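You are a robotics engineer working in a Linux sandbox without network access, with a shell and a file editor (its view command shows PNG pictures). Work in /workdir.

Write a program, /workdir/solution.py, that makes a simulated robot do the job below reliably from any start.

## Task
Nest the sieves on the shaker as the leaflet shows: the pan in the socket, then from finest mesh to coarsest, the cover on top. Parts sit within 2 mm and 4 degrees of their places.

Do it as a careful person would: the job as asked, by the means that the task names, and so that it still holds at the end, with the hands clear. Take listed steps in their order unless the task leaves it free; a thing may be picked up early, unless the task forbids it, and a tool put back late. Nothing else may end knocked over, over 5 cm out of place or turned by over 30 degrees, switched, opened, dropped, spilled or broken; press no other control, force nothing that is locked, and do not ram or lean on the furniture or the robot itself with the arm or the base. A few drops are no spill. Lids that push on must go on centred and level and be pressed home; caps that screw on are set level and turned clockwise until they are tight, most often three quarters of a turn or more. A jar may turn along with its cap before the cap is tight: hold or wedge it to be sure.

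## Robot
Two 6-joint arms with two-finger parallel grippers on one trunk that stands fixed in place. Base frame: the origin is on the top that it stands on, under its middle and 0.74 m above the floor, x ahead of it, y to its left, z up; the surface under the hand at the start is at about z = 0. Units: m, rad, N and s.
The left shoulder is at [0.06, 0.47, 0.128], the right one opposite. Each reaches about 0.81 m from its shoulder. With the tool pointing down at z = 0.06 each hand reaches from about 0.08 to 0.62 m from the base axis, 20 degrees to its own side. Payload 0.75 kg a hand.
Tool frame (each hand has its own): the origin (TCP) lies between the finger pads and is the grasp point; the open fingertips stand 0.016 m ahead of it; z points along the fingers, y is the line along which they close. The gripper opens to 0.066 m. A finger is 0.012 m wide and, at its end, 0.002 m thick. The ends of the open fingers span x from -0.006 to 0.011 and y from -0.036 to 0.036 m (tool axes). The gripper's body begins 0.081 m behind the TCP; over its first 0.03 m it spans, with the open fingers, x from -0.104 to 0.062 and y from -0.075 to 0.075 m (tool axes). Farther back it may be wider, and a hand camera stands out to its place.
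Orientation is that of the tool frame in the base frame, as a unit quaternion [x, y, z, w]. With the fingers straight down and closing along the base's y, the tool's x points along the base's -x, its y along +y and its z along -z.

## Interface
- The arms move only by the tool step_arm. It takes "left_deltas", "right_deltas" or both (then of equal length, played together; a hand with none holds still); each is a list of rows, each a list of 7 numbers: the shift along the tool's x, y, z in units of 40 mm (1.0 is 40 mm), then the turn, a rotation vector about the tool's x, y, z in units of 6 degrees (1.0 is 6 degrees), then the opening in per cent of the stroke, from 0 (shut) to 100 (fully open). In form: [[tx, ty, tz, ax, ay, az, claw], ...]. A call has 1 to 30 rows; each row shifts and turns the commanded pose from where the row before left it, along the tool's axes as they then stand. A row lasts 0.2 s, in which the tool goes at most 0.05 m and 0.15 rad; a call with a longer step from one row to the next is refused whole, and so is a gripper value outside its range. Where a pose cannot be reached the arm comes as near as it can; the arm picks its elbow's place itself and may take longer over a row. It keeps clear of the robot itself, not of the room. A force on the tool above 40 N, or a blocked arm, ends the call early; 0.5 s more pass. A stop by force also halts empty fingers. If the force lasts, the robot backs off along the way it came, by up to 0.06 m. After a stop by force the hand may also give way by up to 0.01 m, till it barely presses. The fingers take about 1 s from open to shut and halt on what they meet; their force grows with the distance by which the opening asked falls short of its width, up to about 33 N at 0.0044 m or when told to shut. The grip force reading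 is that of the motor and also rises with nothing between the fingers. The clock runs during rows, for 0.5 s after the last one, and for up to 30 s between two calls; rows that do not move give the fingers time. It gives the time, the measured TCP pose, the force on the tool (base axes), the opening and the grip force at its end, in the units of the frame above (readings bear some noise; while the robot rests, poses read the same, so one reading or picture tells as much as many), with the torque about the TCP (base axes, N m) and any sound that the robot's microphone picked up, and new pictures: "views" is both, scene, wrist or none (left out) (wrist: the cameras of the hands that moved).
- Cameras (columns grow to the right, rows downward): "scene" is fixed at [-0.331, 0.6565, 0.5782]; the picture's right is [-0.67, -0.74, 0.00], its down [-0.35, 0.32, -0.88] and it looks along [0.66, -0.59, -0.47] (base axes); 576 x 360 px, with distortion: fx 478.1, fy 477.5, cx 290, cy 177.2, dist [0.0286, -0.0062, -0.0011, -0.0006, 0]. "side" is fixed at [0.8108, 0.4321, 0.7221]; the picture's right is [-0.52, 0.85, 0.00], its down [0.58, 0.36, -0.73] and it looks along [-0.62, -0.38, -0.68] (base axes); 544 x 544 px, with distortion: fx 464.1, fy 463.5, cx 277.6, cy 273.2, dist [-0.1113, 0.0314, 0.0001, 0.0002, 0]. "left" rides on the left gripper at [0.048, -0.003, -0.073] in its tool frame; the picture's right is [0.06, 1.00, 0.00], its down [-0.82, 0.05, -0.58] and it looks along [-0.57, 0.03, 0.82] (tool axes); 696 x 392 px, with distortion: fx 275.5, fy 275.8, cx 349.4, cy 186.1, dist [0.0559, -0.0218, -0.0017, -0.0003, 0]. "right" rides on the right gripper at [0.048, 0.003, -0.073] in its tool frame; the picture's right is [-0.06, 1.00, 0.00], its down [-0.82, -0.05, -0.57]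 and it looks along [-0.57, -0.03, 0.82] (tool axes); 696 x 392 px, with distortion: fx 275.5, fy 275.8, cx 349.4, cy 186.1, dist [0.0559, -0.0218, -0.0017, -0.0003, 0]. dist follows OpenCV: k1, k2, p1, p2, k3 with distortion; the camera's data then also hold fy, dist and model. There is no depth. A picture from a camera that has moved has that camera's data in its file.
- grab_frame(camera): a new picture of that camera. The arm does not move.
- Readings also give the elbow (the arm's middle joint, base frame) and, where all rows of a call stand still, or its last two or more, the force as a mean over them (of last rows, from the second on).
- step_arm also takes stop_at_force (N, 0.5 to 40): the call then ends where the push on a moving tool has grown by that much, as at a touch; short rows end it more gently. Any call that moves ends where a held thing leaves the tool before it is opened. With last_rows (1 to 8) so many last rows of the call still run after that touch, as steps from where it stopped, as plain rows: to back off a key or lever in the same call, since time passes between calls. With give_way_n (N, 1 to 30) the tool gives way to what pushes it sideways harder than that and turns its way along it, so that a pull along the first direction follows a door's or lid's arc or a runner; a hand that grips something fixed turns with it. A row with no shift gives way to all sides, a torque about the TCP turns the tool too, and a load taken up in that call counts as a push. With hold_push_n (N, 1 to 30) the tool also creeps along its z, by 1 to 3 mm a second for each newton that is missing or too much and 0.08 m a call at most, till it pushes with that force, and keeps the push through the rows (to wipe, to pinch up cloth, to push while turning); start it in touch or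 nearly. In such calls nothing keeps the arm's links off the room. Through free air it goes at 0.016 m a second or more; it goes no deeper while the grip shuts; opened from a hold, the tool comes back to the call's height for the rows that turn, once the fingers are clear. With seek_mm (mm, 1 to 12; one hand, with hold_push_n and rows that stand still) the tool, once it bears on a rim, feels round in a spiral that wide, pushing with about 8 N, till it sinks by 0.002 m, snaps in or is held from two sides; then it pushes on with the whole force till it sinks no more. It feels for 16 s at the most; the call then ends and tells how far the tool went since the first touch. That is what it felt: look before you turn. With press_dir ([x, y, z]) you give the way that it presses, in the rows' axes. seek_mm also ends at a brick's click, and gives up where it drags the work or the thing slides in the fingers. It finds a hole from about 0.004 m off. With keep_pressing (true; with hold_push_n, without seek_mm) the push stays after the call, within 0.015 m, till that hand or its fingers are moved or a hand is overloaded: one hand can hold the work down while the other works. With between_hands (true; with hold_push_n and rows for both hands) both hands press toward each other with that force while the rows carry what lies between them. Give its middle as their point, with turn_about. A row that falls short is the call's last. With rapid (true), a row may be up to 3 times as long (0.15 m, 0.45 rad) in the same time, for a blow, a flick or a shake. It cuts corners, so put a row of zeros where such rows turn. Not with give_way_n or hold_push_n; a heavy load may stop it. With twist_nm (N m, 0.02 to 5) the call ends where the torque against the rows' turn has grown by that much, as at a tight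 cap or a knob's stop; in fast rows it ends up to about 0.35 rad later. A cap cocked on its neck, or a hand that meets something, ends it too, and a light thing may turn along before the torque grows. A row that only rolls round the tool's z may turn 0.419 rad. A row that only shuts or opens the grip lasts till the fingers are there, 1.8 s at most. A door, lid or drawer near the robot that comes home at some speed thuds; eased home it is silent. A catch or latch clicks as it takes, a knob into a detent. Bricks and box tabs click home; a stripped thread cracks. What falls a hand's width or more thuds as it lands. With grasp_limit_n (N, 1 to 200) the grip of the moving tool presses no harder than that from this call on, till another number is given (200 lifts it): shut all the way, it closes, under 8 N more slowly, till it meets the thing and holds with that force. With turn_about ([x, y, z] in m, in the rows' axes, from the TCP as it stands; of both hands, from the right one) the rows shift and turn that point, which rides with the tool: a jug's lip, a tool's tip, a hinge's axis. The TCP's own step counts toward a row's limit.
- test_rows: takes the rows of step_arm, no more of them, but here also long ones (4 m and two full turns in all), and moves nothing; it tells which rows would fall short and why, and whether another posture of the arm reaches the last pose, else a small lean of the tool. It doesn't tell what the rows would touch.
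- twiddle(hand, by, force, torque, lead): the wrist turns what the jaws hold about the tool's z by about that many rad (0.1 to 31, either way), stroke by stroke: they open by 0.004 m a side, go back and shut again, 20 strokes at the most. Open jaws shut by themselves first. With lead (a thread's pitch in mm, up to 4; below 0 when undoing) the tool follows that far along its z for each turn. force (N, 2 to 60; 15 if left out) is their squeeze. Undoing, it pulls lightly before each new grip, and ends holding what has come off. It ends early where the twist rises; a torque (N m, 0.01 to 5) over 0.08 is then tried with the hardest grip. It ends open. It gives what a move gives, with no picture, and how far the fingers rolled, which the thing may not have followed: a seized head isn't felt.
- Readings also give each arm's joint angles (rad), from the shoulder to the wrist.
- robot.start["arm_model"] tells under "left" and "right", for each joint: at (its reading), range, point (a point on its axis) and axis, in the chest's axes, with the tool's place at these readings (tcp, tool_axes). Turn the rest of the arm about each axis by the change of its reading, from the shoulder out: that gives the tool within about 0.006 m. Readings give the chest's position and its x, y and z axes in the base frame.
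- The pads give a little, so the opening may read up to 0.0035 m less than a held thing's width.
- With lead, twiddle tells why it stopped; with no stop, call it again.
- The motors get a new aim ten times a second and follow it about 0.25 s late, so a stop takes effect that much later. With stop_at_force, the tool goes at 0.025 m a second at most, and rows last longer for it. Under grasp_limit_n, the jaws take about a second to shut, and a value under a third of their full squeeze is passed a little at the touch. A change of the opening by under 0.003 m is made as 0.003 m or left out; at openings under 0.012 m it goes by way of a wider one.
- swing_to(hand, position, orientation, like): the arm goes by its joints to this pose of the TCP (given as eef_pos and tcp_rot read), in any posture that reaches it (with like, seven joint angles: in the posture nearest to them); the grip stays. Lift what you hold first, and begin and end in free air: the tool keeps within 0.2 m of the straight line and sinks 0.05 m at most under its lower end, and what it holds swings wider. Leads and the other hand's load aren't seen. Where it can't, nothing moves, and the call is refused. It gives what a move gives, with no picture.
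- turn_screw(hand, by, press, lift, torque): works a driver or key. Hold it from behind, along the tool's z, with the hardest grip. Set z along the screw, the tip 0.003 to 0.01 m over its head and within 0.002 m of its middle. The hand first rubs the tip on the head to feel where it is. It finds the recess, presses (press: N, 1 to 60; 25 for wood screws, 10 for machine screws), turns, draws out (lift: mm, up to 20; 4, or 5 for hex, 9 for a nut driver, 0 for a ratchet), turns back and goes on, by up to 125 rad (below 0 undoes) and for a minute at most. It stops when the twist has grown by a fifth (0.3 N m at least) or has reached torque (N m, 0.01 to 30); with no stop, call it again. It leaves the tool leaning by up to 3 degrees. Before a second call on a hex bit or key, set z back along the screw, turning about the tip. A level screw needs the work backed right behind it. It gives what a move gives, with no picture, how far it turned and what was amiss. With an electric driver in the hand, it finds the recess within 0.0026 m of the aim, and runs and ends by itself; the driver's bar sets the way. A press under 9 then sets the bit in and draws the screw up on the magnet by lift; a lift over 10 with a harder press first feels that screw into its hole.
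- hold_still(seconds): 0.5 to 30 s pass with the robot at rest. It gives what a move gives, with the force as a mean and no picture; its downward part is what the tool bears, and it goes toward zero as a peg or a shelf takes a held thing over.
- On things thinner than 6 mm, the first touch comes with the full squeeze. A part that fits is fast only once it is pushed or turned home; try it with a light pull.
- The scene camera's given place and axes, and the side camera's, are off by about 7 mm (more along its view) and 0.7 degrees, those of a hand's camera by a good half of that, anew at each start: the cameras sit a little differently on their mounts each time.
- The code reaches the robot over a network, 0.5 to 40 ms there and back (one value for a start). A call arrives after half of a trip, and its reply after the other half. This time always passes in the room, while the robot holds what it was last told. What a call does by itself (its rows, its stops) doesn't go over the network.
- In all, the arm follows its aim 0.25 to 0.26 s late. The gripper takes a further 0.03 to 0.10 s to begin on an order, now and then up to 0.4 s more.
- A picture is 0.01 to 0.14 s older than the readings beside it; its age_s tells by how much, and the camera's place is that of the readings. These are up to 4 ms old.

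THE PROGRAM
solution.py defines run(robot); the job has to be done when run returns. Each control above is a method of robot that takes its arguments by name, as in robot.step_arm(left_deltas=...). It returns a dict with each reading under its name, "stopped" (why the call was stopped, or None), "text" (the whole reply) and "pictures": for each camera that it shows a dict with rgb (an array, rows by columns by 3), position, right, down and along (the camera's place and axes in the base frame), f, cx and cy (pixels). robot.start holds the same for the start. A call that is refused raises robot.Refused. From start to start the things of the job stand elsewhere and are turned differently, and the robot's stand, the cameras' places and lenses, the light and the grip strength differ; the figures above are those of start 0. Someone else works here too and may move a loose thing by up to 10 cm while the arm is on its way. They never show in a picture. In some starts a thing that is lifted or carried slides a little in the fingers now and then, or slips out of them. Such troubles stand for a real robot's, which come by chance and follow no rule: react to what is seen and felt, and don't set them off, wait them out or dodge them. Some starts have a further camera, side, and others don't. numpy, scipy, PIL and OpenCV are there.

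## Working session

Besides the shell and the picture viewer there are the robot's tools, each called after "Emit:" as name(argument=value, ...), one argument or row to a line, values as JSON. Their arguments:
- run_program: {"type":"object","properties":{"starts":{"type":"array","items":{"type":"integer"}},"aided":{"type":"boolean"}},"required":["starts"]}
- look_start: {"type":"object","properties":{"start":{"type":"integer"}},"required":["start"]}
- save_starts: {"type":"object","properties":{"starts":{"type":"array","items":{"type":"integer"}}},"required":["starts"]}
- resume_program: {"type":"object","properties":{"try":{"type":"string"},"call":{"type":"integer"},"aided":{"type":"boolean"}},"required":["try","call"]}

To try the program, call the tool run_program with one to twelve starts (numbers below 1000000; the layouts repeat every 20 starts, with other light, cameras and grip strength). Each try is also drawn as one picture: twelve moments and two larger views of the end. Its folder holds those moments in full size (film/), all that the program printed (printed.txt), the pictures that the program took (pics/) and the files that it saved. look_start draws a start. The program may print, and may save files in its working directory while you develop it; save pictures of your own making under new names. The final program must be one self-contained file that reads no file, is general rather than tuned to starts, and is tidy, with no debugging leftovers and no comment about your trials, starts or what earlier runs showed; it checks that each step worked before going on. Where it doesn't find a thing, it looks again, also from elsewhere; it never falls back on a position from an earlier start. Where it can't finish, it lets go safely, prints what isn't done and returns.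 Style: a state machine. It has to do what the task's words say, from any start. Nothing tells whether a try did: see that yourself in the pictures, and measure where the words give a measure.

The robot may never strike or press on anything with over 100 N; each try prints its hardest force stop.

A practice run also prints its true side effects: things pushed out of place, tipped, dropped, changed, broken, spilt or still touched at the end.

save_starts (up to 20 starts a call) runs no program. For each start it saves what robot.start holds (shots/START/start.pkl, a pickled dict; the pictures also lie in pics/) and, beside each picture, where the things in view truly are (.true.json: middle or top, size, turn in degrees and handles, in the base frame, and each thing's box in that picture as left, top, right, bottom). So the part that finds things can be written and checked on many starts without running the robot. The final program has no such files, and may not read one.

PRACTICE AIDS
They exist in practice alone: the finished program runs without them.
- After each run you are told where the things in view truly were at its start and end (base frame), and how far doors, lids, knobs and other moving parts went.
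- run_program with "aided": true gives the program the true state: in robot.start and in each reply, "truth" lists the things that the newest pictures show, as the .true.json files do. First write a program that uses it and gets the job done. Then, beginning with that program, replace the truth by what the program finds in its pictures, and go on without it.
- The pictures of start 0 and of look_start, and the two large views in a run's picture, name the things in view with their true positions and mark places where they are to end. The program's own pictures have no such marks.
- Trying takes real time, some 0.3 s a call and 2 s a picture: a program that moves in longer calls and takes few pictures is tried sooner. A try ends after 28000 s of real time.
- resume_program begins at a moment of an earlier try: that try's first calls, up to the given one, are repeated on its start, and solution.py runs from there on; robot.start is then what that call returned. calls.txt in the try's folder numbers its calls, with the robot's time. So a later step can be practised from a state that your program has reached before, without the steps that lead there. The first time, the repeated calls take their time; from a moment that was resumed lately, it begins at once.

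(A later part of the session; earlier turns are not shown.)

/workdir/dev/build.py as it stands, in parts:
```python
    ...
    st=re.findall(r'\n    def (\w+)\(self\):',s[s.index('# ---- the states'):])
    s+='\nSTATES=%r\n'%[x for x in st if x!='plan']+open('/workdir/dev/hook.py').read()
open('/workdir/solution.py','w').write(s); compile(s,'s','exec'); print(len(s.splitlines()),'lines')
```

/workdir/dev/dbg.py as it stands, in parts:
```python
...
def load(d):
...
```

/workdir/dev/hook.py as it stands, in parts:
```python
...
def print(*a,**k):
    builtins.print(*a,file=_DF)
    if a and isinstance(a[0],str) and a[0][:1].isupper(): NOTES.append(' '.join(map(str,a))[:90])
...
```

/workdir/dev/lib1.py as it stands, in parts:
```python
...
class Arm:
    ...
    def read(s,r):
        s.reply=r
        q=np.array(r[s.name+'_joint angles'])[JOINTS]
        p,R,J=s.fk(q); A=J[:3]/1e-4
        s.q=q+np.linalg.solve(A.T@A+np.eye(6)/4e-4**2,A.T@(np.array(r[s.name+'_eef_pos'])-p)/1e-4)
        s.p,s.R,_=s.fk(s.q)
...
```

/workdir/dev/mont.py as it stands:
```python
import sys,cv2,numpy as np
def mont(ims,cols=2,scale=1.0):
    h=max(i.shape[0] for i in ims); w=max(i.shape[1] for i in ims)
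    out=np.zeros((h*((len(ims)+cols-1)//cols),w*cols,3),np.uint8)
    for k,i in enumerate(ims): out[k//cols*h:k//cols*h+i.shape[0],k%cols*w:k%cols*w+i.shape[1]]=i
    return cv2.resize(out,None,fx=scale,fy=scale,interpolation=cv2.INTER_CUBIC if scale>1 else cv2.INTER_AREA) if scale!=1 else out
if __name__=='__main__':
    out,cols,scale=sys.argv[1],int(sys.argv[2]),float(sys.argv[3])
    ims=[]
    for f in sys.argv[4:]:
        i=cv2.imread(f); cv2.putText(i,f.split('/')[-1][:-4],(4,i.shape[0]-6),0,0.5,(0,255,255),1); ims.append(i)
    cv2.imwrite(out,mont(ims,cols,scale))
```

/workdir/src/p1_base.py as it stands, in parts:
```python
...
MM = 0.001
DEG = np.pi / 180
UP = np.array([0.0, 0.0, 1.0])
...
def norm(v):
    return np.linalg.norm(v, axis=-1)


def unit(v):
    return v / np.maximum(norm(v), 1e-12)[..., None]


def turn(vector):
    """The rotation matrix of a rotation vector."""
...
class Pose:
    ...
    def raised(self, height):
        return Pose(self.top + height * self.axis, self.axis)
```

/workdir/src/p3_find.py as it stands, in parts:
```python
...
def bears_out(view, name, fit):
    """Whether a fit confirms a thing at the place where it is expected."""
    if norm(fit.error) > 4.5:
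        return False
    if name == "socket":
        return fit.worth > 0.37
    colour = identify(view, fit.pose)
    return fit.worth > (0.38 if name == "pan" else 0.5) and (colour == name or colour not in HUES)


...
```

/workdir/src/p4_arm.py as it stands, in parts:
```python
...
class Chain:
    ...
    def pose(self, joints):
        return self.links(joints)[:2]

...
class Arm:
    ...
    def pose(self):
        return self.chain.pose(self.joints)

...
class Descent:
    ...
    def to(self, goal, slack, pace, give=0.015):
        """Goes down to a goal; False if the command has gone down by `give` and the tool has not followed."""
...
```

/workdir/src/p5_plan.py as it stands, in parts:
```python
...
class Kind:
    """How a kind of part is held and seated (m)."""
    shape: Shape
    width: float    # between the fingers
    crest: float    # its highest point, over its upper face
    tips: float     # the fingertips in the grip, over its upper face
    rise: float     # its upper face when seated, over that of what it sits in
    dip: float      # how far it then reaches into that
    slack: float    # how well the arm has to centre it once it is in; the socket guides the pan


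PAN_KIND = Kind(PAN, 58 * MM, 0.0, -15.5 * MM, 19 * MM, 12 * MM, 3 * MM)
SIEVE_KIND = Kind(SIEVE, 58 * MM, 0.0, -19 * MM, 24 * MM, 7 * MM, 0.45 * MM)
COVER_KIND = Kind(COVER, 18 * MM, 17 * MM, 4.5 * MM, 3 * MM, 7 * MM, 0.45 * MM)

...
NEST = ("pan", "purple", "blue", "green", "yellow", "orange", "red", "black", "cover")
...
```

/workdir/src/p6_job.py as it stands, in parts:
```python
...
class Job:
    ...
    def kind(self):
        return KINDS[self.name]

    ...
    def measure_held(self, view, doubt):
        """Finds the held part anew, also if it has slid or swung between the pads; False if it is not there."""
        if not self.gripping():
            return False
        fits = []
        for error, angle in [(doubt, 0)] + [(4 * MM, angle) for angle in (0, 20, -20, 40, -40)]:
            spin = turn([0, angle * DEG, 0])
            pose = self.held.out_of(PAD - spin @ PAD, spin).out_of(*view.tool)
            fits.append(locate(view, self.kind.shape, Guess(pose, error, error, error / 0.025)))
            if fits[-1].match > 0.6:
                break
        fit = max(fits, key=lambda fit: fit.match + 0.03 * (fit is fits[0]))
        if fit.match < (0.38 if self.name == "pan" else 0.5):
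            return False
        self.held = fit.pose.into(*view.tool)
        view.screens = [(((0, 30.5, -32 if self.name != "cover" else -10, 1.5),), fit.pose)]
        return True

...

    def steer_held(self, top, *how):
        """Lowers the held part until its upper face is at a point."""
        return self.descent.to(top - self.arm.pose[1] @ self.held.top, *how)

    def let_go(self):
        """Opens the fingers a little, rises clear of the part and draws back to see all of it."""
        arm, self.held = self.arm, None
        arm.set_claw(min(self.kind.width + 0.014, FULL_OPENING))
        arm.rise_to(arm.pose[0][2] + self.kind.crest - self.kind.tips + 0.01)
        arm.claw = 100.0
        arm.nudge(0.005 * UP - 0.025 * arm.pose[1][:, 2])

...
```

View /workdir/tmp/a.png

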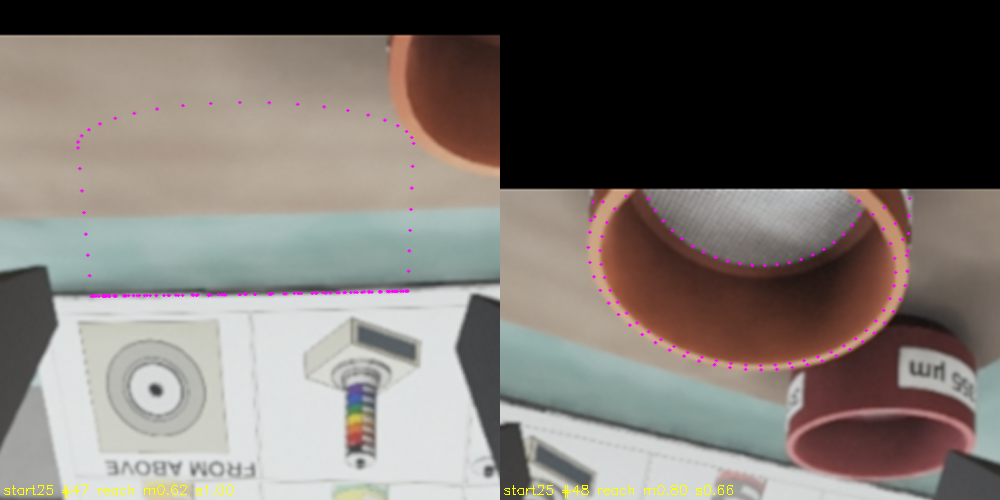

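```bash
cd /workdir && cat > dev/fitstat.py <<'EOF'
exec(open('/workdir/dev/dbg.py').read())
rows=[];al=[]
for run in sys.argv[1:]:
    L=pickle.load(open(run+'/log.pkl','rb'))
    for i,f in enumerate(L['fits']):
        (gt,ga),ac,alo,ti=f['guess']; t,a=f['fit']; d=t-gt; dz=d@ga
        e=np.sqrt(norm(d-dz*ga)**2/ac**2+dz**2/alo**2+norm(a-ga)**2/ti**2)
        rows.append((f['state'],f['shape'],e,f['match'],f['shown'],run[-2:],i,np.degrees(np.arcsin(unit(f['eye']-t)@a)),ac))
        if f['state']=='align' and abs(ac-1.5e-3)<1e-6:
            sh=np.array([0.06,0.47*(1 if f['arm']=='left' else -1),0]); r=unit((t-sh)*[1,1,0]); s=1 if f['arm']=='left' else -1
            al.append((run[-2:],f['name'],f['arm'][0],d@r/MM,s*d@np.cross(UP,r)/MM,f['match'],f['shown'],i,np.degrees(np.arcsin(unit(f['eye']-t)@a))))
from collections import defaultdict
G=defaultdict(list)
for r in rows: G[r[0],r[1],round(r[8]*1e3,1)].append(r)
for k,v in sorted(G.items()):
    e=np.array([x[2] for x in v]); m=np.array([x[3] for x in v]); el=np.array([x[7] for x in v])
    print(k,len(v),'err %.1f %.1f %.1f'%tuple(np.percentile(e,[50,95,100])),'match %.2f %.2f %.2f'%tuple(np.percentile(m,[0,5,50])),'elev %.0f %.0f'%(el.min(),np.median(el)))
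for arm in 'lr':
    A=np.array([x[3:] for x in al if x[2]==arm]); print(arm,'mean',A[:,:2].mean(0),'sd',A[:,:2].std(0))
print([(x[0],x[1][:3],x[2],*[round(float(y),2) for y in x[3:]]) for x in al if np.hypot(x[3],x[4])>1.0])
EOF
python3 dev/fitstat.py runs/017_*
```

```text
('align', 'COVER', 1.0) 8 err 0.1 3.0 4.5 match 0.67 0.69 0.76 elev 16 22
('align', 'PAN', 1.0) 8 err 0.1 0.2 0.2 match 0.70 0.71 0.77 elev 32 36
('align', 'PAN', 1.5) 8 err 0.5 0.7 0.8 match 0.52 0.56 0.68 elev 38 45
('align', 'SIEVE', 1.0) 58 err 0.1 0.4 2.5 match 0.68 0.70 0.78 elev 4 29
('align', 'SIEVE', 1.5) 57 err 0.4 0.9 1.8 match 0.00 0.42 0.56 elev 25 45
('align', 'SOCKET', 1.5) 8 err 0.5 0.9 1.0 match 0.38 0.40 0.60 elev 49 53
('carry', 'COVER', 2.0) 8 err 0.1 1.0 1.5 match 0.65 0.67 0.75 elev 17 22
('carry', 'PAN', 2.0) 8 err 0.0 0.1 0.1 match 0.67 0.68 0.71 elev 32 36
('carry', 'PAN', 4.0) 8 err 0.5 0.6 0.6 match 0.67 0.67 0.73 elev 35 41
('carry', 'SIEVE', 2.0) 58 err 0.0 0.3 0.8 match 0.61 0.70 0.78 elev 4 29
('carry', 'SIEVE', 4.0) 58 err 0.3 0.5 0.7 match 0.65 0.71 0.78 elev 25 41
('carry', 'SOCKET', 4.0) 8 err 0.4 0.7 0.7 match 0.51 0.51 0.60 elev 44 46
('choose', 'SIEVE', 6.0) 3 err 0.3 1.0 1.1 match 0.64 0.65 0.74 elev 43 74
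('inspect', 'SIEVE', 3.0) 1 err 0.5 0.5 0.5 match 0.20 0.20 0.20 elev 50 50
('inspect', 'SIEVE', 5.0) 1 err 0.7 0.7 0.7 match 0.69 0.69 0.69 elev 54 54
('inspect', 'SIEVE', 9.0) 1 err 5.1 5.1 5.1 match 0.68 0.68 0.68 elev 54 54
('lift', 'COVER', 3.0) 8 err 0.4 0.7 0.7 match 0.76 0.78 0.82 elev 16 21
('lift', 'PAN', 3.0) 8 err 0.2 0.5 0.6 match 0.41 0.51 0.80 elev 32 36
('lift', 'PAN', 4.0) 5 err 2.2 2.6 2.7 match 0.18 0.20 0.41 elev -17 32
('lift', 'SIEVE', 3.0) 57 err 0.3 0.6 4.6 match 0.65 0.69 0.79 elev 4 29
('lower', 'COVER', 1.0) 8 err 0.0 0.2 0.3 match 0.66 0.69 0.77 elev 16 22
('lower', 'PAN', 1.0) 8 err 0.1 1.3 1.8 match 0.62 0.64 0.70 elev 32 36
('lower', 'SIEVE', 1.0) 59 err 0.1 0.8 4.2 match 0.63 0.64 0.77 elev 4 29
('reach', 'COVER', 3.0) 9 err 0.1 0.3 0.4 match 0.75 0.77 0.84 elev 26 32
('reach', 'COVER', 5.0) 9 err 0.4 0.5 0.5 match 0.78 0.79 0.82 elev 33 37
('reach', 'PAN', 3.0) 8 err 0.2 0.2 0.2 match 0.44 0.53 0.77 elev 43 47
('reach', 'PAN', 5.0) 8 err 0.3 0.5 0.6 match 0.55 0.60 0.77 elev 48 53
('reach', 'SIEVE', 3.0) 60 err 0.1 0.2 0.2 match 0.65 0.70 0.82 elev 21 42
('reach', 'SIEVE', 5.0) 61 err 0.2 0.6 5.6 match 0.62 0.72 0.82 elev 0 46
('release', 'COVER', 3.0) 8 err 0.3 0.8 0.9 match 0.62 0.64 0.72 elev 34 40
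('release', 'PAN', 3.0) 8 err 0.3 0.4 0.5 match 0.58 0.59 0.67 elev 52 55
('release', 'SIEVE', 3.0) 58 err 0.3 0.7 1.0 match 0.65 0.68 0.79 elev 31 50
('set_down', 'SIEVE', 5.0) 1 err 0.2 0.2 0.2 match 0.78 0.78 0.78 elev 52 52
('shift', 'SIEVE', 2.0) 2 err 0.7 0.8 0.8 match 0.77 0.77 0.79 elev 20 28
('view_socket', 'SOCKET', 9.0) 16 err 0.5 1.4 1.7 match 0.48 0.51 0.66 elev 50 69
l mean [-0.22  0.14] sd [0.48 0.38]
r mean [-0.17  0.09] sd [0.55 0.32]
[('14', 'pur', 'l', -1.08, 0.12, 0.66, 0.2, 17.0, 38.33), ('14', 'ora', 'l', -0.98, -0.31, 0.68, 0.24, 53.0, 32.64), ('20', 'blu', 'r', -1.22, -0.22, 0.52, 0.32, 26.0, 48.7), ('20', 'yel', 'r', -2.37, -1.25, 0.67, 0.4, 44.0, 51.77), ('20', 'red', 'l', -0.7, 1.18, 0.65, 0.32, 62.0, 37.22), ('37', 'gre', 'l', 1.8, -0.85, 0.48, 0.18, 35.0, 37.19)]
```

```bash
cd /workdir && cat > dev/reg.py <<'EOF'
exec(open('/workdir/dev/dbg.py').read())
R=[]
for run in sys.argv[1:]:
    L=pickle.load(open(run+'/log.pkl','rb')); seen=set()
    for g in L.get('gauge',[]):
        if g['name'] in seen or g['base'] is None: continue
        seen.add(g['name']); low=g['low']
        f=[f for f in L['fits'] if f['state']=='align' and abs(f['guess'][1]-1.5e-3)<1e-6 and f['n']==low['n']-1]
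        if not f: continue
        f=f[0]; d=(f['fit'][0]-f['guess'][0][0])*(f['match']>0.4); h=turn(UP*low['h']).T*np.array([[1],[1 if low['arm']=='left' else -1],[1]])
        b=g['base']; up=-unit(b)*min(norm(b),MM)
        R.append((low['arm']=='left',*(h@d)[:2]/MM,*(h@low['err'])[:2]/MM,*(h@(b+up))[:2]/MM,*(h@g['astray'])[:2]/MM,*(h@b)[:2]/MM,NEST.index(g['name']),*(h@low['axis'])[:2]/DEG))
R=np.array(R); print(len(R))
for k,n in((0,'radial'),(1,'tang')):
    X=np.c_[R[:,0],1-R[:,0],R[:,1+k],R[:,3+k],R[:,9+k],R[:,12+k]]; y=R[:,7+k]
    c,*_=np.linalg.lstsq(X,y,rcond=None); res=y-X@c; se=np.sqrt(np.diag(np.linalg.inv(X.T@X)))*res.std()
    print(n,'sd y %.2f res %.2f'%(y.std(),res.std()),'[left,right,d,ctl,base,tilt]',c,'+-',se,'ctl sd %.2f mean %.2f'%(R[:,3+k].std(),R[:,3+k].mean()))
EOF
python3 dev/reg.py runs/017_*; python3 dev/reg.py runs/015_start{22,25,26,30,35,39,31,20,16}; python3 dev/fits.py 3 400 runs/017_start37 35 34; cp tmp/a.png tmp/b.png;  python3 dev/fits.py 3 400 runs/017_start20 44 26 62; python3 -c "
import cv2,numpy as np
a,b=cv2.imread('tmp/b.png'),cv2.imread('tmp/a.png'); w=max(a.shape[1],b.shape[1]); p=lambda x:np.pad(x,((0,0),(0,w-x.shape[1]),(0,0))); cv2.imwrite('tmp/a.png',np.vstack([p(a),p(b)]))"
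```

```text
56
radial sd y 0.54 res 0.42 [left,right,d,ctl,base,tilt] [ 0.34  0.16  0.16  0.73 -0.   -0.26] +- [0.09 0.09 0.14 0.14 0.11 0.09] ctl sd 0.42 mean -0.05
tang sd y 0.52 res 0.28 [left,right,d,ctl,base,tilt] [-0.04 -0.06  0.21  0.94  0.11 -0.34] +- [0.05 0.06 0.11 0.09 0.08 0.15] ctl sd 0.44 mean 0.02
62
radial sd y 0.81 res 0.70 [left,right,d,ctl,base,tilt] [ 0.17  0.23  0.31  0.63 -0.14 -0.14] +- [0.16 0.12 0.15 0.22 0.17 0.11] ctl sd 0.42 mean 0.04
tang sd y 0.61 res 0.54 [left,right,d,ctl,base,tilt] [ 0.21  0.14 -0.29  0.86 -0.13 -0.  ] +- [0.15 0.11 0.2  0.21 0.17 0.33] ctl sd 0.33 mean 0.06
```

View /workdir/tmp/a.png

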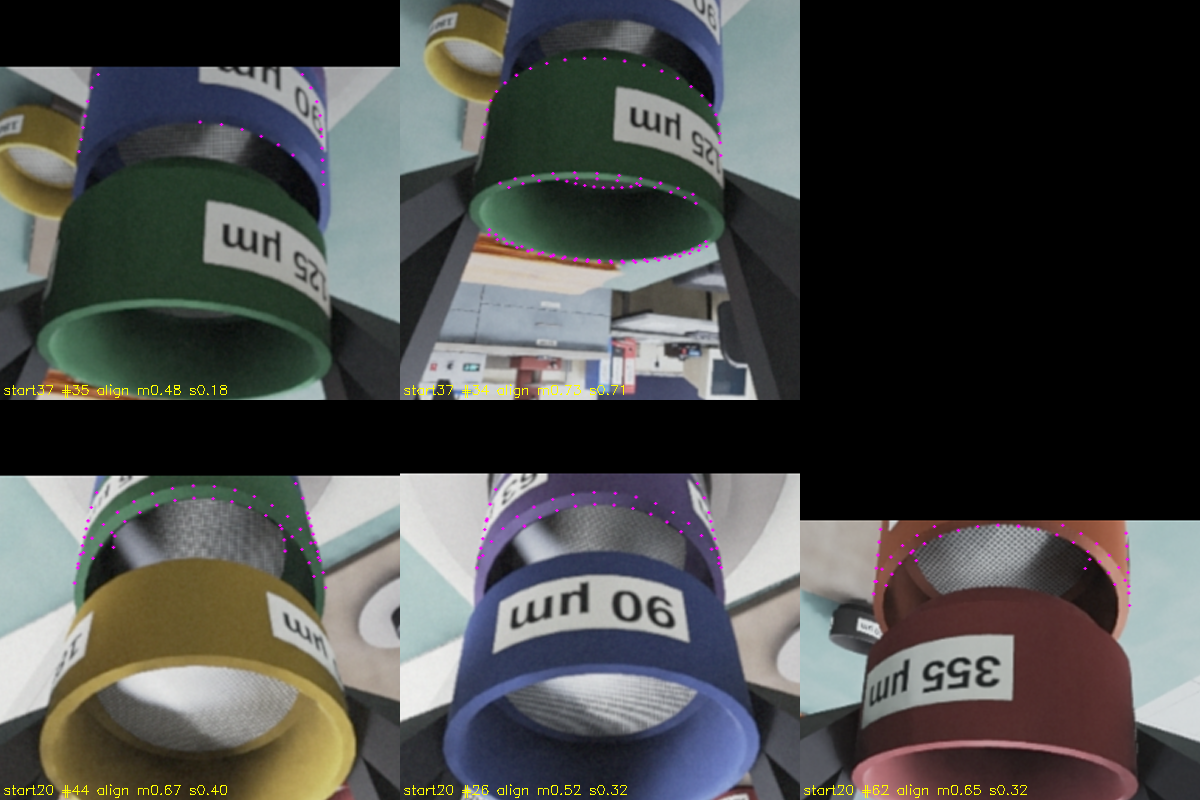

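```bash
cd /workdir && cat > dev/ed.py <<'EOF'
def sub(f,a,b):
    s=open(f).read(); assert s.count(a)==1,(f,a,s.count(a)); open(f,'w').write(s.replace(a,b))
def cut(f,a,b,new):
    s=open(f).read(); i=s.index(a); j=s.index(b,i); open(f,'w').write(s[:i]+new+s[j:])
V,F,A,P,J,H=['/workdir/'+x for x in('src/p2_vision.py','src/p3_find.py','src/p4_arm.py','src/p5_plan.py','src/p6_job.py','dev/hook.py')]
EOF
python3 - <<'EOF'
exec(open('/workdir/dev/ed.py').read())
sub(F,'norm(fit.error) > 4.5','norm(fit.error) > 3.3')
sub(P,'''    slack: float    # how well the arm has to centre it once it is in; the socket guides the pan
''','''    slack: float    # how well the arm has to centre it once it is in; the socket guides the pan
    hull: tuple     # solids, as in a shape, that hide what lies behind it
''')
sub(P,'12 * MM, 3 * MM)','12 * MM, 3 * MM, ((0, 30, -32, 1),))')
sub(P,'24 * MM, 7 * MM, 0.45 * MM)','24 * MM, 7 * MM, 0.45 * MM, ((0, 30, -25, 1), (0, 27, -32, 0)))')
sub(P,'3 * MM, 7 * MM, 0.45 * MM)','3 * MM, 7 * MM, 0.45 * MM, ((0, 30, -4, 1), (0, 27, -11, 0)))')
sub(J,'[(((0, 30.5, -32 if self.name != "cover" else -10, 1.5),), fit.pose)]','[(self.kind.hull, fit.pose)]')
cut(J,'    def steer_held','    def let_go','''    def steer_held(self, top, *how):
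        """Lowers the held part until its skirt is where it would be with the upper face level at a point."""
        depth = self.kind.rise + self.kind.dip / 2
        return self.descent.to(top - depth * UP - self.arm.pose[1] @ self.held.raised(-depth).top, *how)

''')
EOF
python3 dev/build.py debug
```

```text
1505 lines
```

Emit:
run_program(
  starts=[41,42,43,44,46,47,48,49,50,52,55,58],
  aided=true,
)

```text
start 41: the program ran to its end; ended at 606 s after 536 calls; force stops 0; side effects: none; picture: runs/018_start41/film.png
truly, at the start (base frame, m): sieve shaker middle [0.301, -0.048, 0.042], turned -86.0 degrees; receiver pan middle [0.246, -0.306, 0.026], turned -81.0 degrees; purple test sieve middle [0.314, 0.205, 0.026], turned -92.0 degrees; blue test sieve middle [0.271, -0.192, 0.026], turned -158.0 degrees; green test sieve middle [0.303, 0.293, 0.026], turned -71.0 degrees; yellow test sieve middle [0.186, -0.221, 0.026], turned -142.0 degrees; orange test sieve middle [0.311, 0.118, 0.026], turned -92.0 degrees; red test sieve middle [0.212, 0.228, 0.026], turned 94.0 degrees; black test sieve middle [0.343, -0.321, 0.026], turned -45.0 degrees; sieve cover middle [0.225, 0.12, 0.024], turned -92.0 degrees; wide sieve board middle [0.271, 0.207, 0.005], turned -92.0 degrees; sieve nest leaflet middle [0.527, 0.187, 0.133], turned -94.0 degrees; short sieve board middle [0.282, -0.255, 0.005], turned -81.0 degrees
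truly, at the end (base frame, m): sieve shaker middle [0.301, -0.048, 0.042], turned -86.0 degrees; receiver pan middle [0.301, -0.048, 0.088], turned -66.0 degrees; purple test sieve middle [0.302, -0.049, 0.112], turned -91.0 degrees; blue test sieve middle [0.301, -0.049, 0.136], turned -151.0 degrees; green test sieve middle [0.301, -0.048, 0.16], turned -70.0 degrees; yellow test sieve middle [0.301, -0.048, 0.184], turned -144.0 degrees; orange test sieve middle [0.301, -0.048, 0.208], turned -132.0 degrees; red test sieve middle [0.301, -0.048, 0.232], turned 116.0 degrees; black test sieve middle [0.3, -0.048, 0.256], turned -32.0 degrees; sieve cover middle [0.301, -0.048, 0.278], turned -62.0 degrees; short sieve board middle [0.282, -0.255, 0.005], turned -81.0 degrees; wide sieve board middle [0.271, 0.207, 0.005], turned -92.0 degrees; sieve nest leaflet middle [0.527, 0.187, 0.133], turned -94.0 degrees
END level 9 pics 94 cpu 54 {} [] gauges [0.9, 0.9, 1.2, 0.2, 0.6, 0.7, 1.0, 0.4]

start 42: the program ran to its end; ended at 598 s after 530 calls; force stops 0; side effects: none; picture: runs/018_start42/film.png
truly, at the start (base frame, m): sieve shaker middle [0.286, -0.077, 0.042], turned 5.0 degrees; receiver pan middle [0.287, -0.346, 0.026], turned -103.0 degrees; purple test sieve middle [0.436, 0.181, 0.022], turned -119.0 degrees; blue test sieve middle [0.421, -0.295, 0.026], turned -20.0 degrees; green test sieve middle [0.396, 0.272, 0.026], turned 166.0 degrees; yellow test sieve middle [0.337, -0.276, 0.026], turned 7.0 degrees; orange test sieve middle [0.434, 0.086, 0.022], turned -147.0 degrees; red test sieve middle [0.281, 0.112, 0.026], turned -96.0 degrees; black test sieve middle [0.37, -0.365, 0.026], turned -103.0 degrees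; sieve cover middle [0.3, 0.274, 0.024], turned -147.0 degrees; wide sieve board middle [0.33, 0.16, 0.005], turned -90.0 degrees; sieve nest leaflet middle [0.609, 0.146, 0.133], turned -88.0 degrees; short sieve board middle [0.338, -0.312, 0.005], turned -103.0 degrees
truly, at the end (base frame, m): sieve shaker middle [0.286, -0.077, 0.042], turned 5.0 degrees; receiver pan middle [0.286, -0.077, 0.088], turned -72.0 degrees; purple test sieve middle [0.287, -0.077, 0.112], turned -152.0 degrees; blue test sieve middle [0.286, -0.077, 0.136], turned 24.0 degrees; green test sieve middle [0.286, -0.077, 0.16], turned 99.0 degrees; yellow test sieve middle [0.286, -0.078, 0.184], turned 31.0 degrees; orange test sieve middle [0.286, -0.078, 0.208], turned -180.0 degrees; red test sieve middle [0.286, -0.078, 0.232], turned -77.0 degrees; black test sieve middle [0.286, -0.077, 0.256], turned -61.0 degrees; sieve cover middle [0.286, -0.077, 0.278], turned -145.0 degrees; short sieve board middle [0.338, -0.312, 0.005], turned -103.0 degrees; wide sieve board middle [0.33, 0.16, 0.005], turned -90.0 degrees
END level 9 pics 94 cpu 51 {} [] gauges [0.7, 0.9, 0.3, 0.8, 0.8, 1.2, 0.6, 0.4]

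start 43: the program ran to its end; ended at 631 s after 538 calls; force stops 0; side effects: none; picture: runs/018_start43/film.png
truly, at the start (base frame, m): sieve shaker middle [0.293, -0.103, 0.042], turned -88.0 degrees; receiver pan middle [0.243, -0.387, 0.026], turned -81.0 degrees; purple test sieve middle [0.367, 0.242, 0.026], turned -151.0 degrees; blue test sieve middle [0.32, -0.24, 0.026], turned 171.0 degrees; green test sieve middle [0.174, 0.249, 0.022], turned 114.0 degrees; yellow test sieve middle [0.208, -0.251, 0.026], turned -90.0 degrees; orange test sieve middle [0.364, 0.074, 0.026], turned -115.0 degrees; red test sieve middle [0.237, 0.16, 0.026], turned -90.0 degrees; black test sieve middle [0.334, -0.364, 0.026], turned -166.0 degrees; sieve cover middle [0.255, 0.069, 0.024], turned 149.0 degrees; wide sieve board middle [0.28, 0.16, 0.005], turned -90.0 degrees; sieve nest leaflet middle [0.564, 0.162, 0.133], turned -91.0 degrees; short sieve board middle [0.28, -0.3, 0.005], turned -90.0 degrees
truly, at the end (base frame, m): sieve shaker middle [0.293, -0.103, 0.042], turned -88.0 degrees; receiver pan middle [0.294, -0.103, 0.088], turned -86.0 degrees; purple test sieve middle [0.294, -0.104, 0.112], turned -148.0 degrees; blue test sieve middle [0.294, -0.104, 0.136], turned 148.0 degrees; green test sieve middle [0.294, -0.104, 0.16], turned 180.0 degrees; yellow test sieve middle [0.294, -0.104, 0.184], turned -88.0 degrees; orange test sieve middle [0.294, -0.104, 0.208], turned -104.0 degrees; red test sieve middle [0.294, -0.104, 0.232], turned -127.0 degrees; black test sieve middle [0.293, -0.104, 0.256], turned -130.0 degrees; sieve cover middle [0.293, -0.104, 0.278], turned 171.0 degrees; short sieve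 board middle [0.28, -0.3, 0.005], turned -90.0 degrees; wide sieve board middle [0.28, 0.16, 0.005], turned -90.0 degrees; sieve nest leaflet middle [0.564, 0.162, 0.133], turned -91.0 degrees
END level 9 pics 96 cpu 57 {'withdraw': 1} [] gauges [0.7, 1.0, 0.4, 0.9, 0.4, 0.6, 0.7, 0.7]

start 44: the program ran to its end; ended at 647 s after 542 calls; force stops 0; side effects: none; picture: runs/018_start44/film.png
truly, at the start (base frame, m): sieve shaker middle [0.35, -0.09, 0.042], turned -90.0 degrees; receiver pan middle [0.258, -0.37, 0.026], turned -30.0 degrees; purple test sieve middle [0.436, 0.2, 0.022], turned 16.0 degrees; blue test sieve middle [0.389, -0.321, 0.026], turned -110.0 degrees; green test sieve middle [0.265, 0.27, 0.026], turned -43.0 degrees; yellow test sieve middle [0.26, -0.237, 0.022], turned 170.0 degrees; orange test sieve middle [0.398, 0.094, 0.026], turned 123.0 degrees; red test sieve middle [0.284, 0.174, 0.026], turned 101.0 degrees; black test sieve middle [0.344, -0.405, 0.026], turned 152.0 degrees; sieve cover middle [0.287, 0.072, 0.024], turned -90.0 degrees; wide sieve board middle [0.33, 0.16, 0.005], turned -90.0 degrees; short sieve board middle [0.334, -0.339, 0.005], turned -100.0 degrees; sieve nest leaflet middle [0.602, 0.188, 0.133], turned -90.0 degrees
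truly, at the end (base frame, m): sieve shaker middle [0.35, -0.09, 0.042], turned -90.0 degrees; receiver pan middle [0.35, -0.09, 0.088], turned 8.0 degrees; purple test sieve middle [0.35, -0.09, 0.112], turned -22.0 degrees; blue test sieve middle [0.35, -0.09, 0.136], turned -82.0 degrees; green test sieve middle [0.351, -0.09, 0.16], turned -27.0 degrees; yellow test sieve middle [0.35, -0.09, 0.184], turned 130.0 degrees; orange test sieve middle [0.351, -0.09, 0.208], turned 148.0 degrees; red test sieve middle [0.351, -0.09, 0.232], turned 121.0 degrees; black test sieve middle [0.351, -0.089, 0.256], turned -142.0 degrees; sieve cover middle [0.35, -0.09, 0.278], turned -62.0 degrees; short sieve board middle [0.334, -0.339, 0.005], turned -100.0 degrees; wide sieve board middle [0.33, 0.16, 0.005], turned -90.0 degrees; sieve nest leaflet middle [0.602, 0.188, 0.133], turned -90.0 degrees
END level 9 pics 100 cpu 69 {'search': 2, 'recover': 1, 'lost': 1, 'withdraw': 1} ['A move ended early: stopped in row 12 (right hand): the held thing left the tool; the comm', 'The black part has left the fingers.'] gauges [0.6, 0.3, 0.8, 0.3, 0.4, 0.6, 1.1, 0.6]

start 46: the program ran to its end; ended at 721 s after 549 calls; force stops 0; side effects: none; picture: runs/018_start46/film.png
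truly, at the start (base frame, m): sieve shaker middle [0.242, -0.041, 0.042], turned 105.0 degrees; receiver pan middle [0.211, -0.324, 0.026], turned 0.0 degrees; purple test sieve middle [0.394, 0.167, 0.017], turned -4.0 degrees; blue test sieve middle [0.323, -0.23, 0.026], turned -86.0 degrees; green test sieve middle [0.184, 0.284, 0.024], turned -135.0 degrees; yellow test sieve middle [0.181, -0.236, 0.023], turned -12.0 degrees; orange test sieve middle [0.319, 0.131, 0.026], turned -92.0 degrees; red test sieve middle [0.351, 0.3, 0.026], turned 34.0 degrees; black test sieve middle [0.329, -0.319, 0.026], turned -86.0 degrees; sieve cover middle [0.217, 0.159, 0.024], turned -104.0 degrees; wide sieve board middle [0.279, 0.221, 0.005], turned -92.0 degrees; short sieve board middle [0.283, -0.277, 0.005], turned -86.0 degrees; sieve nest leaflet middle [0.556, 0.203, 0.133], turned -87.0 degrees
truly, at the end (base frame, m): sieve shaker middle [0.242, -0.041, 0.042], turned 105.0 degrees; receiver pan middle [0.242, -0.04, 0.088], turned 23.0 degrees; purple test sieve middle [0.243, -0.041, 0.112], turned -59.0 degrees; blue test sieve middle [0.242, -0.041, 0.136], turned -62.0 degrees; green test sieve middle [0.242, -0.04, 0.16], turned -70.0 degrees; yellow test sieve middle [0.242, -0.04, 0.184], turned 11.0 degrees; orange test sieve middle [0.242, -0.041, 0.208], turned -130.0 degrees; red test sieve middle [0.243, -0.041, 0.232], turned 23.0 degrees; black test sieve middle [0.242, -0.041, 0.256], turned -29.0 degrees; sieve cover middle [0.241, -0.041, 0.278], turned -82.0 degrees; short sieve board middle [0.284, -0.277, 0.005], turned -86.0 degrees; wide sieve board middle [0.277, 0.221, 0.005], turned -92.0 degrees; sieve nest leaflet middle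 [0.556, 0.203, 0.133], turned -87.0 degrees
END level 9 pics 106 cpu 113 {'search': 1} [] gauges [0.8, 0.4, 0.8, 0.5, 0.4, 0.7, 0.5, 0.4]

start 47: the program ran to its end; ended at 592 s after 509 calls; force stops 0; side effects: none; picture: runs/018_start47/film.png
truly, at the start (base frame, m): sieve shaker middle [0.3, -0.04, 0.042], turned -90.0 degrees; receiver pan middle [0.209, -0.302, 0.026], turned -64.0 degrees; purple test sieve middle [0.356, 0.312, 0.026], turned 21.0 degrees; blue test sieve middle [0.324, -0.23, 0.026], turned -96.0 degrees; green test sieve middle [0.388, 0.21, 0.021], turned -138.0 degrees; yellow test sieve middle [0.189, -0.178, 0.022], turned 24.0 degrees; orange test sieve middle [0.346, 0.118, 0.026], turned 180.0 degrees; red test sieve middle [0.291, 0.205, 0.026], turned 26.0 degrees; black test sieve middle [0.315, -0.319, 0.026], turned -96.0 degrees; sieve cover middle [0.237, 0.122, 0.024], turned -90.0 degrees; wide sieve board middle [0.28, 0.21, 0.005], turned -90.0 degrees; sieve nest leaflet middle [0.543, 0.262, 0.133], turned -91.0 degrees; short sieve board middle [0.276, -0.27, 0.005], turned -96.0 degrees
truly, at the end (base frame, m): sieve shaker middle [0.3, -0.04, 0.042], turned -90.0 degrees; receiver pan middle [0.3, -0.04, 0.088], turned -50.0 degrees; purple test sieve middle [0.3, -0.04, 0.112], turned 8.0 degrees; blue test sieve middle [0.3, -0.04, 0.136], turned -77.0 degrees; green test sieve middle [0.3, -0.04, 0.16], turned -175.0 degrees; yellow test sieve middle [0.3, -0.04, 0.184], turned -14.0 degrees; orange test sieve middle [0.3, -0.041, 0.208], turned -165.0 degrees; red test sieve middle [0.3, -0.04, 0.232], turned 40.0 degrees; black test sieve middle [0.3, -0.04, 0.256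], turned -97.0 degrees; sieve cover middle [0.3, -0.041, 0.278], turned -62.0 degrees; short sieve board middle [0.276, -0.27, 0.005], turned -96.0 degrees; wide sieve board middle [0.28, 0.21, 0.005], turned -90.0 degrees; sieve nest leaflet middle [0.543, 0.262, 0.133], turned -91.0 degrees
END level 9 pics 94 cpu 53 {} [] gauges [0.5, 0.3, 0.2, 0.3, 0.1, 0.5, 0.5, 0.7]

start 48: the program ran to its end; ended at 717 s after 631 calls; force stops 0; side effects: none; picture: runs/018_start48/film.png
truly, at the start (base frame, m): sieve shaker middle [0.296, -0.052, 0.042], turned -90.0 degrees; receiver pan middle [0.201, -0.287, 0.026], turned 37.0 degrees; purple test sieve middle [0.166, 0.301, 0.022], turned -33.0 degrees; blue test sieve middle [0.333, -0.191, 0.026], turned 87.0 degrees; green test sieve middle [0.313, 0.302, 0.026], turned 129.0 degrees; yellow test sieve middle [0.237, -0.205, 0.026], turned -90.0 degrees; orange test sieve middle [0.312, 0.129, 0.026], turned -91.0 degrees; red test sieve middle [0.227, 0.218, 0.026], turned -91.0 degrees; black test sieve middle [0.359, -0.342, 0.022], turned -167.0 degrees; sieve cover middle [0.226, 0.13, 0.024], turned -91.0 degrees; wide sieve board middle [0.27, 0.217, 0.005], turned -91.0 degrees; sieve nest leaflet middle [0.505, 0.224, 0.133], turned -88.0 degrees; short sieve board middle [0.28, -0.25, 0.005], turned -90.0 degrees
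truly, at the end (base frame, m): sieve shaker middle [0.296, -0.052, 0.042], turned -90.0 degrees; receiver pan middle [0.296, -0.052, 0.088], turned 45.0 degrees; purple test sieve middle [0.296, -0.051, 0.112], turned 63.0 degrees; blue test sieve middle [0.296, -0.052, 0.136], turned 72.0 degrees; green test sieve middle [0.296, -0.052, 0.16], turned 126.0 degrees; yellow test sieve middle [0.296, -0.052, 0.184], turned -86.0 degrees; orange test sieve middle [0.295, -0.053, 0.208], turned -134.0 degrees; red test sieve middle [0.296, -0.053, 0.232], turned -71.0 degrees; black test sieve middle [0.296, -0.053, 0.256], turned -100.0 degrees; sieve cover middle [0.296, -0.053, 0.278], turned -63.0 degrees; short sieve board middle [0.28, -0.25, 0.005], turned -90.0 degrees; wide sieve board middle [0.27, 0.217, 0.005], turned -91.0 degrees; sieve nest leaflet middle [0.505, 0.224, 0.133], turned -88.0 degrees
END level 9 pics 108 cpu 59 {'retry': 2, 'shift': 1} [] gauges [0.7, 1.4, 0.4, 0.8, 0.3, 0.7, 0.8, 1.0, 1.1]

start 49: the program ran to its end; ended at 648 s after 549 calls; force stops 0; side effects: none; picture: runs/018_start49/film.png
truly, at the start (base frame, m): sieve shaker middle [0.284, -0.028, 0.042], turned 101.0 degrees; receiver pan middle [0.232, -0.297, 0.024], turned 161.0 degrees; purple test sieve middle [0.446, 0.231, 0.017], turned 106.0 degrees; blue test sieve middle [0.426, -0.149, 0.021], turned 56.0 degrees; green test sieve middle [0.246, 0.298, 0.026], turned 150.0 degrees; yellow test sieve middle [0.266, -0.179, 0.026], turned 2.0 degrees; orange test sieve middle [0.373, 0.122, 0.026], turned -90.0 degrees; red test sieve middle [0.342, 0.217, 0.026], turned -12.0 degrees; black test sieve middle [0.356, -0.281, 0.026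], turned 86.0 degrees; sieve cover middle [0.287, 0.122, 0.024], turned -90.0 degrees; wide sieve board middle [0.33, 0.21, 0.005], turned -90.0 degrees; short sieve board middle [0.33, -0.25, 0.005], turned -90.0 degrees; sieve nest leaflet middle [0.608, 0.214, 0.133], turned -89.0 degrees
truly, at the end (base frame, m): sieve shaker middle [0.284, -0.028, 0.042], turned 101.0 degrees; receiver pan middle [0.284, -0.028, 0.088], turned -162.0 degrees; purple test sieve middle [0.285, -0.028, 0.112], turned 72.0 degrees; blue test sieve middle [0.285, -0.028, 0.136], turned 78.0 degrees; green test sieve middle [0.284, -0.028, 0.16], turned 149.0 degrees; yellow test sieve middle [0.284, -0.027, 0.184], turned 57.0 degrees; orange test sieve middle [0.284, -0.028, 0.208], turned -127.0 degrees; red test sieve middle [0.284, -0.028, 0.232], turned -4.0 degrees; black test sieve middle [0.284, -0.028, 0.256], turned 138.0 degrees; sieve cover middle [0.284, -0.028, 0.278], turned -68.0 degrees; short sieve board middle [0.33, -0.25, 0.005], turned -90.0 degrees; wide sieve board middle [0.326, 0.211, 0.005], turned -89.0 degrees; sieve nest leaflet middle [0.608, 0.214, 0.133], turned -89.0 degrees
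END level 9 pics 101 cpu 61 {'withdraw': 2, 'recover': 1, 'lost': 1, 'search': 1} ['A move ended early: stopped in row 5 (right hand): the held thing left the tool; the comma', 'The black part has left the fingers.'] gauges [0.3, 0.7, 0.0, 1.0, 0.6, 0.3, 1.3, 1.1]

start 50: the program ran to its end; ended at 777 s after 657 calls; force stops 0; side effects: none; picture: runs/018_start50/film.png
truly, at the start (base frame, m): sieve shaker middle [0.345, -0.092, 0.042], turned -95.0 degrees; receiver pan middle [0.282, -0.376, 0.026], turned 82.0 degrees; purple test sieve middle [0.378, 0.18, 0.026], turned -74.0 degrees; blue test sieve middle [0.431, -0.242, 0.023], turned 122.0 degrees; green test sieve middle [0.263, 0.231, 0.026], turned -60.0 degrees; yellow test sieve middle [0.25, -0.236, 0.026], turned -49.0 degrees; orange test sieve middle [0.39, 0.077, 0.026], turned -88.0 degrees; red test sieve middle [0.397, 0.265, 0.026], turned -160.0 degrees; black test sieve middle [0.369, -0.357, 0.026], turned 22.0 degrees; sieve cover middle [0.287, 0.082, 0.024], turned -155.0 degrees; wide sieve board middle [0.344, 0.163, 0.005], turned -88.0 degrees; sieve nest leaflet middle [0.572, 0.148, 0.133], turned -87.0 degrees; short sieve board middle [0.33, -0.3, 0.005], turned -90.0 degrees
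truly, at the end (base frame, m): sieve shaker middle [0.345, -0.092, 0.042], turned -95.0 degrees; receiver pan middle [0.345, -0.092, 0.088], turned 102.0 degrees; purple test sieve middle [0.346, -0.093, 0.112], turned -125.0 degrees; blue test sieve middle [0.345, -0.092, 0.136], turned 145.0 degrees; green test sieve middle [0.345, -0.093, 0.16], turned -46.0 degrees; yellow test sieve middle [0.345, -0.092, 0.184], turned -48.0 degrees; orange test sieve middle [0.345, -0.092, 0.208], turned -73.0 degrees; red test sieve middle [0.345, -0.092, 0.232], turned -165.0 degrees; black test sieve middle [0.345, -0.092, 0.256], turned 36.0 degrees; sieve cover middle [0.345, -0.092, 0.278], turned -129.0 degrees; short sieve board middle [0.33, -0.3, 0.005], turned -90.0 degrees; wide sieve board middle [0.345, 0.164, 0.005], turned -88.0 degrees; sieve nest leaflet middle [0.572, 0.148, 0.133], turned -87.0 degrees
END level 9 pics 111 cpu 79 {'search': 2, 'recover': 1, 'lost': 2, 'withdraw': 2, 'set_down': 1, 'inspect': 1, 'retry': 1} ['A move ended early: stopped in row 5 (left hand): the held thing left the tool; the comman', 'The green part has left the fingers.'] gauges [1.0, 0.5, 0.8, 0.3, 0.5, 0.6, 0.3, 0.8]

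start 52: the program ran to its end; ended at 643 s after 568 calls; force stops 0; side effects: none; picture: runs/018_start52/film.png
truly, at the start (base frame, m): sieve shaker middle [0.286, -0.041, 0.042], turned 7.0 degrees; receiver pan middle [0.215, -0.34, 0.026], turned 50.0 degrees; purple test sieve middle [0.366, 0.203, 0.022], turned 72.0 degrees; blue test sieve middle [0.367, -0.19, 0.026], turned -67.0 degrees; green test sieve middle [0.269, 0.311, 0.026], turned -169.0 degrees; yellow test sieve middle [0.238, -0.226, 0.026], turned 105.0 degrees; orange test sieve middle [0.3, 0.122, 0.026], turned -94.0 degrees; red test sieve middle [0.164, 0.288, 0.022], turned -133.0 degrees; black test sieve middle [0.322, -0.312, 0.026], turned -93.0 degrees; sieve cover middle [0.267, 0.214, 0.024], turned -164.0 degrees; wide sieve board middle [0.264, 0.213, 0.005], turned -94.0 degrees; sieve nest leaflet middle [0.557, 0.26, 0.133], turned -88.0 degrees; short sieve board middle [0.28, -0.25, 0.005], turned -90.0 degrees
truly, at the end (base frame, m): sieve shaker middle [0.286, -0.041, 0.042], turned 7.0 degrees; receiver pan middle [0.286, -0.041, 0.088], turned 74.0 degrees; purple test sieve middle [0.287, -0.041, 0.112], turned 37.0 degrees; blue test sieve middle [0.287, -0.041, 0.136], turned -39.0 degrees; green test sieve middle [0.286, -0.04, 0.16], turned -180.0 degrees; yellow test sieve middle [0.287, -0.041, 0.184], turned 113.0 degrees; orange test sieve middle [0.287, -0.041, 0.208], turned -76.0 degrees; red test sieve middle [0.287, -0.041, 0.232], turned -60.0 degrees; black test sieve middle [0.287, -0.041, 0.256], turned -44.0 degrees; sieve cover middle [0.286, -0.041, 0.278], turned 161.0 degrees; short sieve board middle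 [0.28, -0.25, 0.005], turned -90.0 degrees; wide sieve board middle [0.263, 0.213, 0.005], turned -94.0 degrees; sieve nest leaflet middle [0.557, 0.26, 0.133], turned -88.0 degrees
END level 9 pics 102 cpu 58 {'shift': 1} [] gauges [1.4, 0.9, 0.6, 1.7, 1.1, 0.2, 0.7, 0.5, 0.5]

start 55: the program ran to its end; ended at 650 s after 561 calls; force stops 0; side effects: none; picture: runs/018_start55/film.png
truly, at the start (base frame, m): sieve shaker middle [0.335, -0.055, 0.042], turned -90.0 degrees; receiver pan middle [0.271, -0.321, 0.026], turned 168.0 degrees; purple test sieve middle [0.288, 0.206, 0.026], turned -161.0 degrees; blue test sieve middle [0.326, -0.215, 0.026], turned -18.0 degrees; green test sieve middle [0.321, 0.314, 0.026], turned -25.0 degrees; yellow test sieve middle [0.231, -0.185, 0.023], turned 113.0 degrees; orange test sieve middle [0.373, 0.122, 0.026], turned -90.0 degrees; red test sieve middle [0.404, 0.318, 0.026], turned -179.0 degrees; black test sieve middle [0.369, -0.327, 0.026], turned -73.0 degrees; sieve cover middle [0.287, 0.122, 0.024], turned -90.0 degrees; wide sieve board middle [0.33, 0.21, 0.005], turned -90.0 degrees; short sieve board middle [0.33, -0.25, 0.005], turned -90.0 degrees; sieve nest leaflet middle [0.593, 0.203, 0.133], turned -92.0 degrees
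truly, at the end (base frame, m): sieve shaker middle [0.335, -0.055, 0.042], turned -90.0 degrees; receiver pan middle [0.335, -0.055, 0.088], turned -169.0 degrees; purple test sieve middle [0.336, -0.055, 0.112], turned -143.0 degrees; blue test sieve middle [0.336, -0.055, 0.136], turned -9.0 degrees; green test sieve middle [0.336, -0.055, 0.16], turned -87.0 degrees; yellow test sieve middle [0.336, -0.055, 0.184], turned 140.0 degrees; orange test sieve middle [0.335, -0.055, 0.208], turned -135.0 degrees; red test sieve middle [0.336, -0.055, 0.232], turned 172.0 degrees; black test sieve middle [0.335, -0.055, 0.256], turned -15.0 degrees; sieve cover middle [0.336, -0.055, 0.278], turned -65.0 degrees; short sieve board middle [0.33, -0.25, 0.005], turned -90.0 degrees; wide sieve board middle [0.33, 0.21, 0.005], turned -90.0 degrees; sieve nest leaflet middle [0.593, 0.203, 0.133], turned -92.0 degrees
END level 9 pics 102 cpu 56 {'shift': 1} [] gauges [0.8, 0.9, 0.9, 1.4, 0.8, 0.1, 0.7, 0.2, 0.8]

start 58: the program ran to its end; ended at 689 s after 593 calls; force stops 0; side effects: none; picture: runs/018_start58/film.png
truly, at the start (base frame, m): sieve shaker middle [0.246, -0.021, 0.042], turned -2.0 degrees; receiver pan middle [0.25, -0.357, 0.024], turned 164.0 degrees; purple test sieve middle [0.323, 0.21, 0.026], turned -90.0 degrees; blue test sieve middle [0.365, -0.188, 0.026], turned 15.0 degrees; green test sieve middle [0.317, 0.292, 0.026], turned -69.0 degrees; yellow test sieve middle [0.228, -0.206, 0.026], turned 164.0 degrees; orange test sieve middle [0.359, 0.124, 0.026], turned -68.0 degrees; red test sieve middle [0.237, 0.21, 0.026], turned -90.0 degrees; black test sieve middle [0.354, -0.283, 0.026], turned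 -116.0 degrees; sieve cover middle [0.244, 0.136, 0.024], turned -2.0 degrees; wide sieve board middle [0.28, 0.21, 0.005], turned -90.0 degrees; sieve nest leaflet middle [0.52, 0.205, 0.133], turned -91.0 degrees; short sieve board middle [0.285, -0.252, 0.005], turned -84.0 degrees
truly, at the end (base frame, m): sieve shaker middle [0.246, -0.021, 0.042], turned -2.0 degrees; receiver pan middle [0.246, -0.021, 0.088], turned -180.0 degrees; purple test sieve middle [0.246, -0.021, 0.112], turned -114.0 degrees; blue test sieve middle [0.246, -0.021, 0.136], turned 31.0 degrees; green test sieve middle [0.247, -0.021, 0.16], turned -103.0 degrees; yellow test sieve middle [0.246, -0.021, 0.184], turned 172.0 degrees; orange test sieve middle [0.246, -0.021, 0.208], turned -84.0 degrees; red test sieve middle [0.247, -0.021, 0.232], turned -74.0 degrees; black test sieve middle [0.247, -0.022, 0.256], turned -67.0 degrees; sieve cover middle [0.246, -0.022, 0.278], turned 20.0 degrees; short sieve board middle [0.283, -0.253, 0.005], turned -84.0 degrees; wide sieve board middle [0.28, 0.21, 0.005], turned -90.0 degrees; sieve nest leaflet middle [0.52, 0.205, 0.133], turned -91.0 degrees
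END level 9 pics 102 cpu 68 {'recover': 2, 'lost': 2, 'withdraw': 2, 'search': 2} ['A move ended early: stopped in row 8 (left hand): the held thing left the tool; the comman', 'The purple part has left the fingers.', 'A move ended early: stopped in row 8 (right hand): the held thing left the tool; the comma', 'The black part has left the fingers.'] gauges [0.4, 0.2, 0.4, 1.3, 0.7, 0.9, 0.8, 0.9]
```

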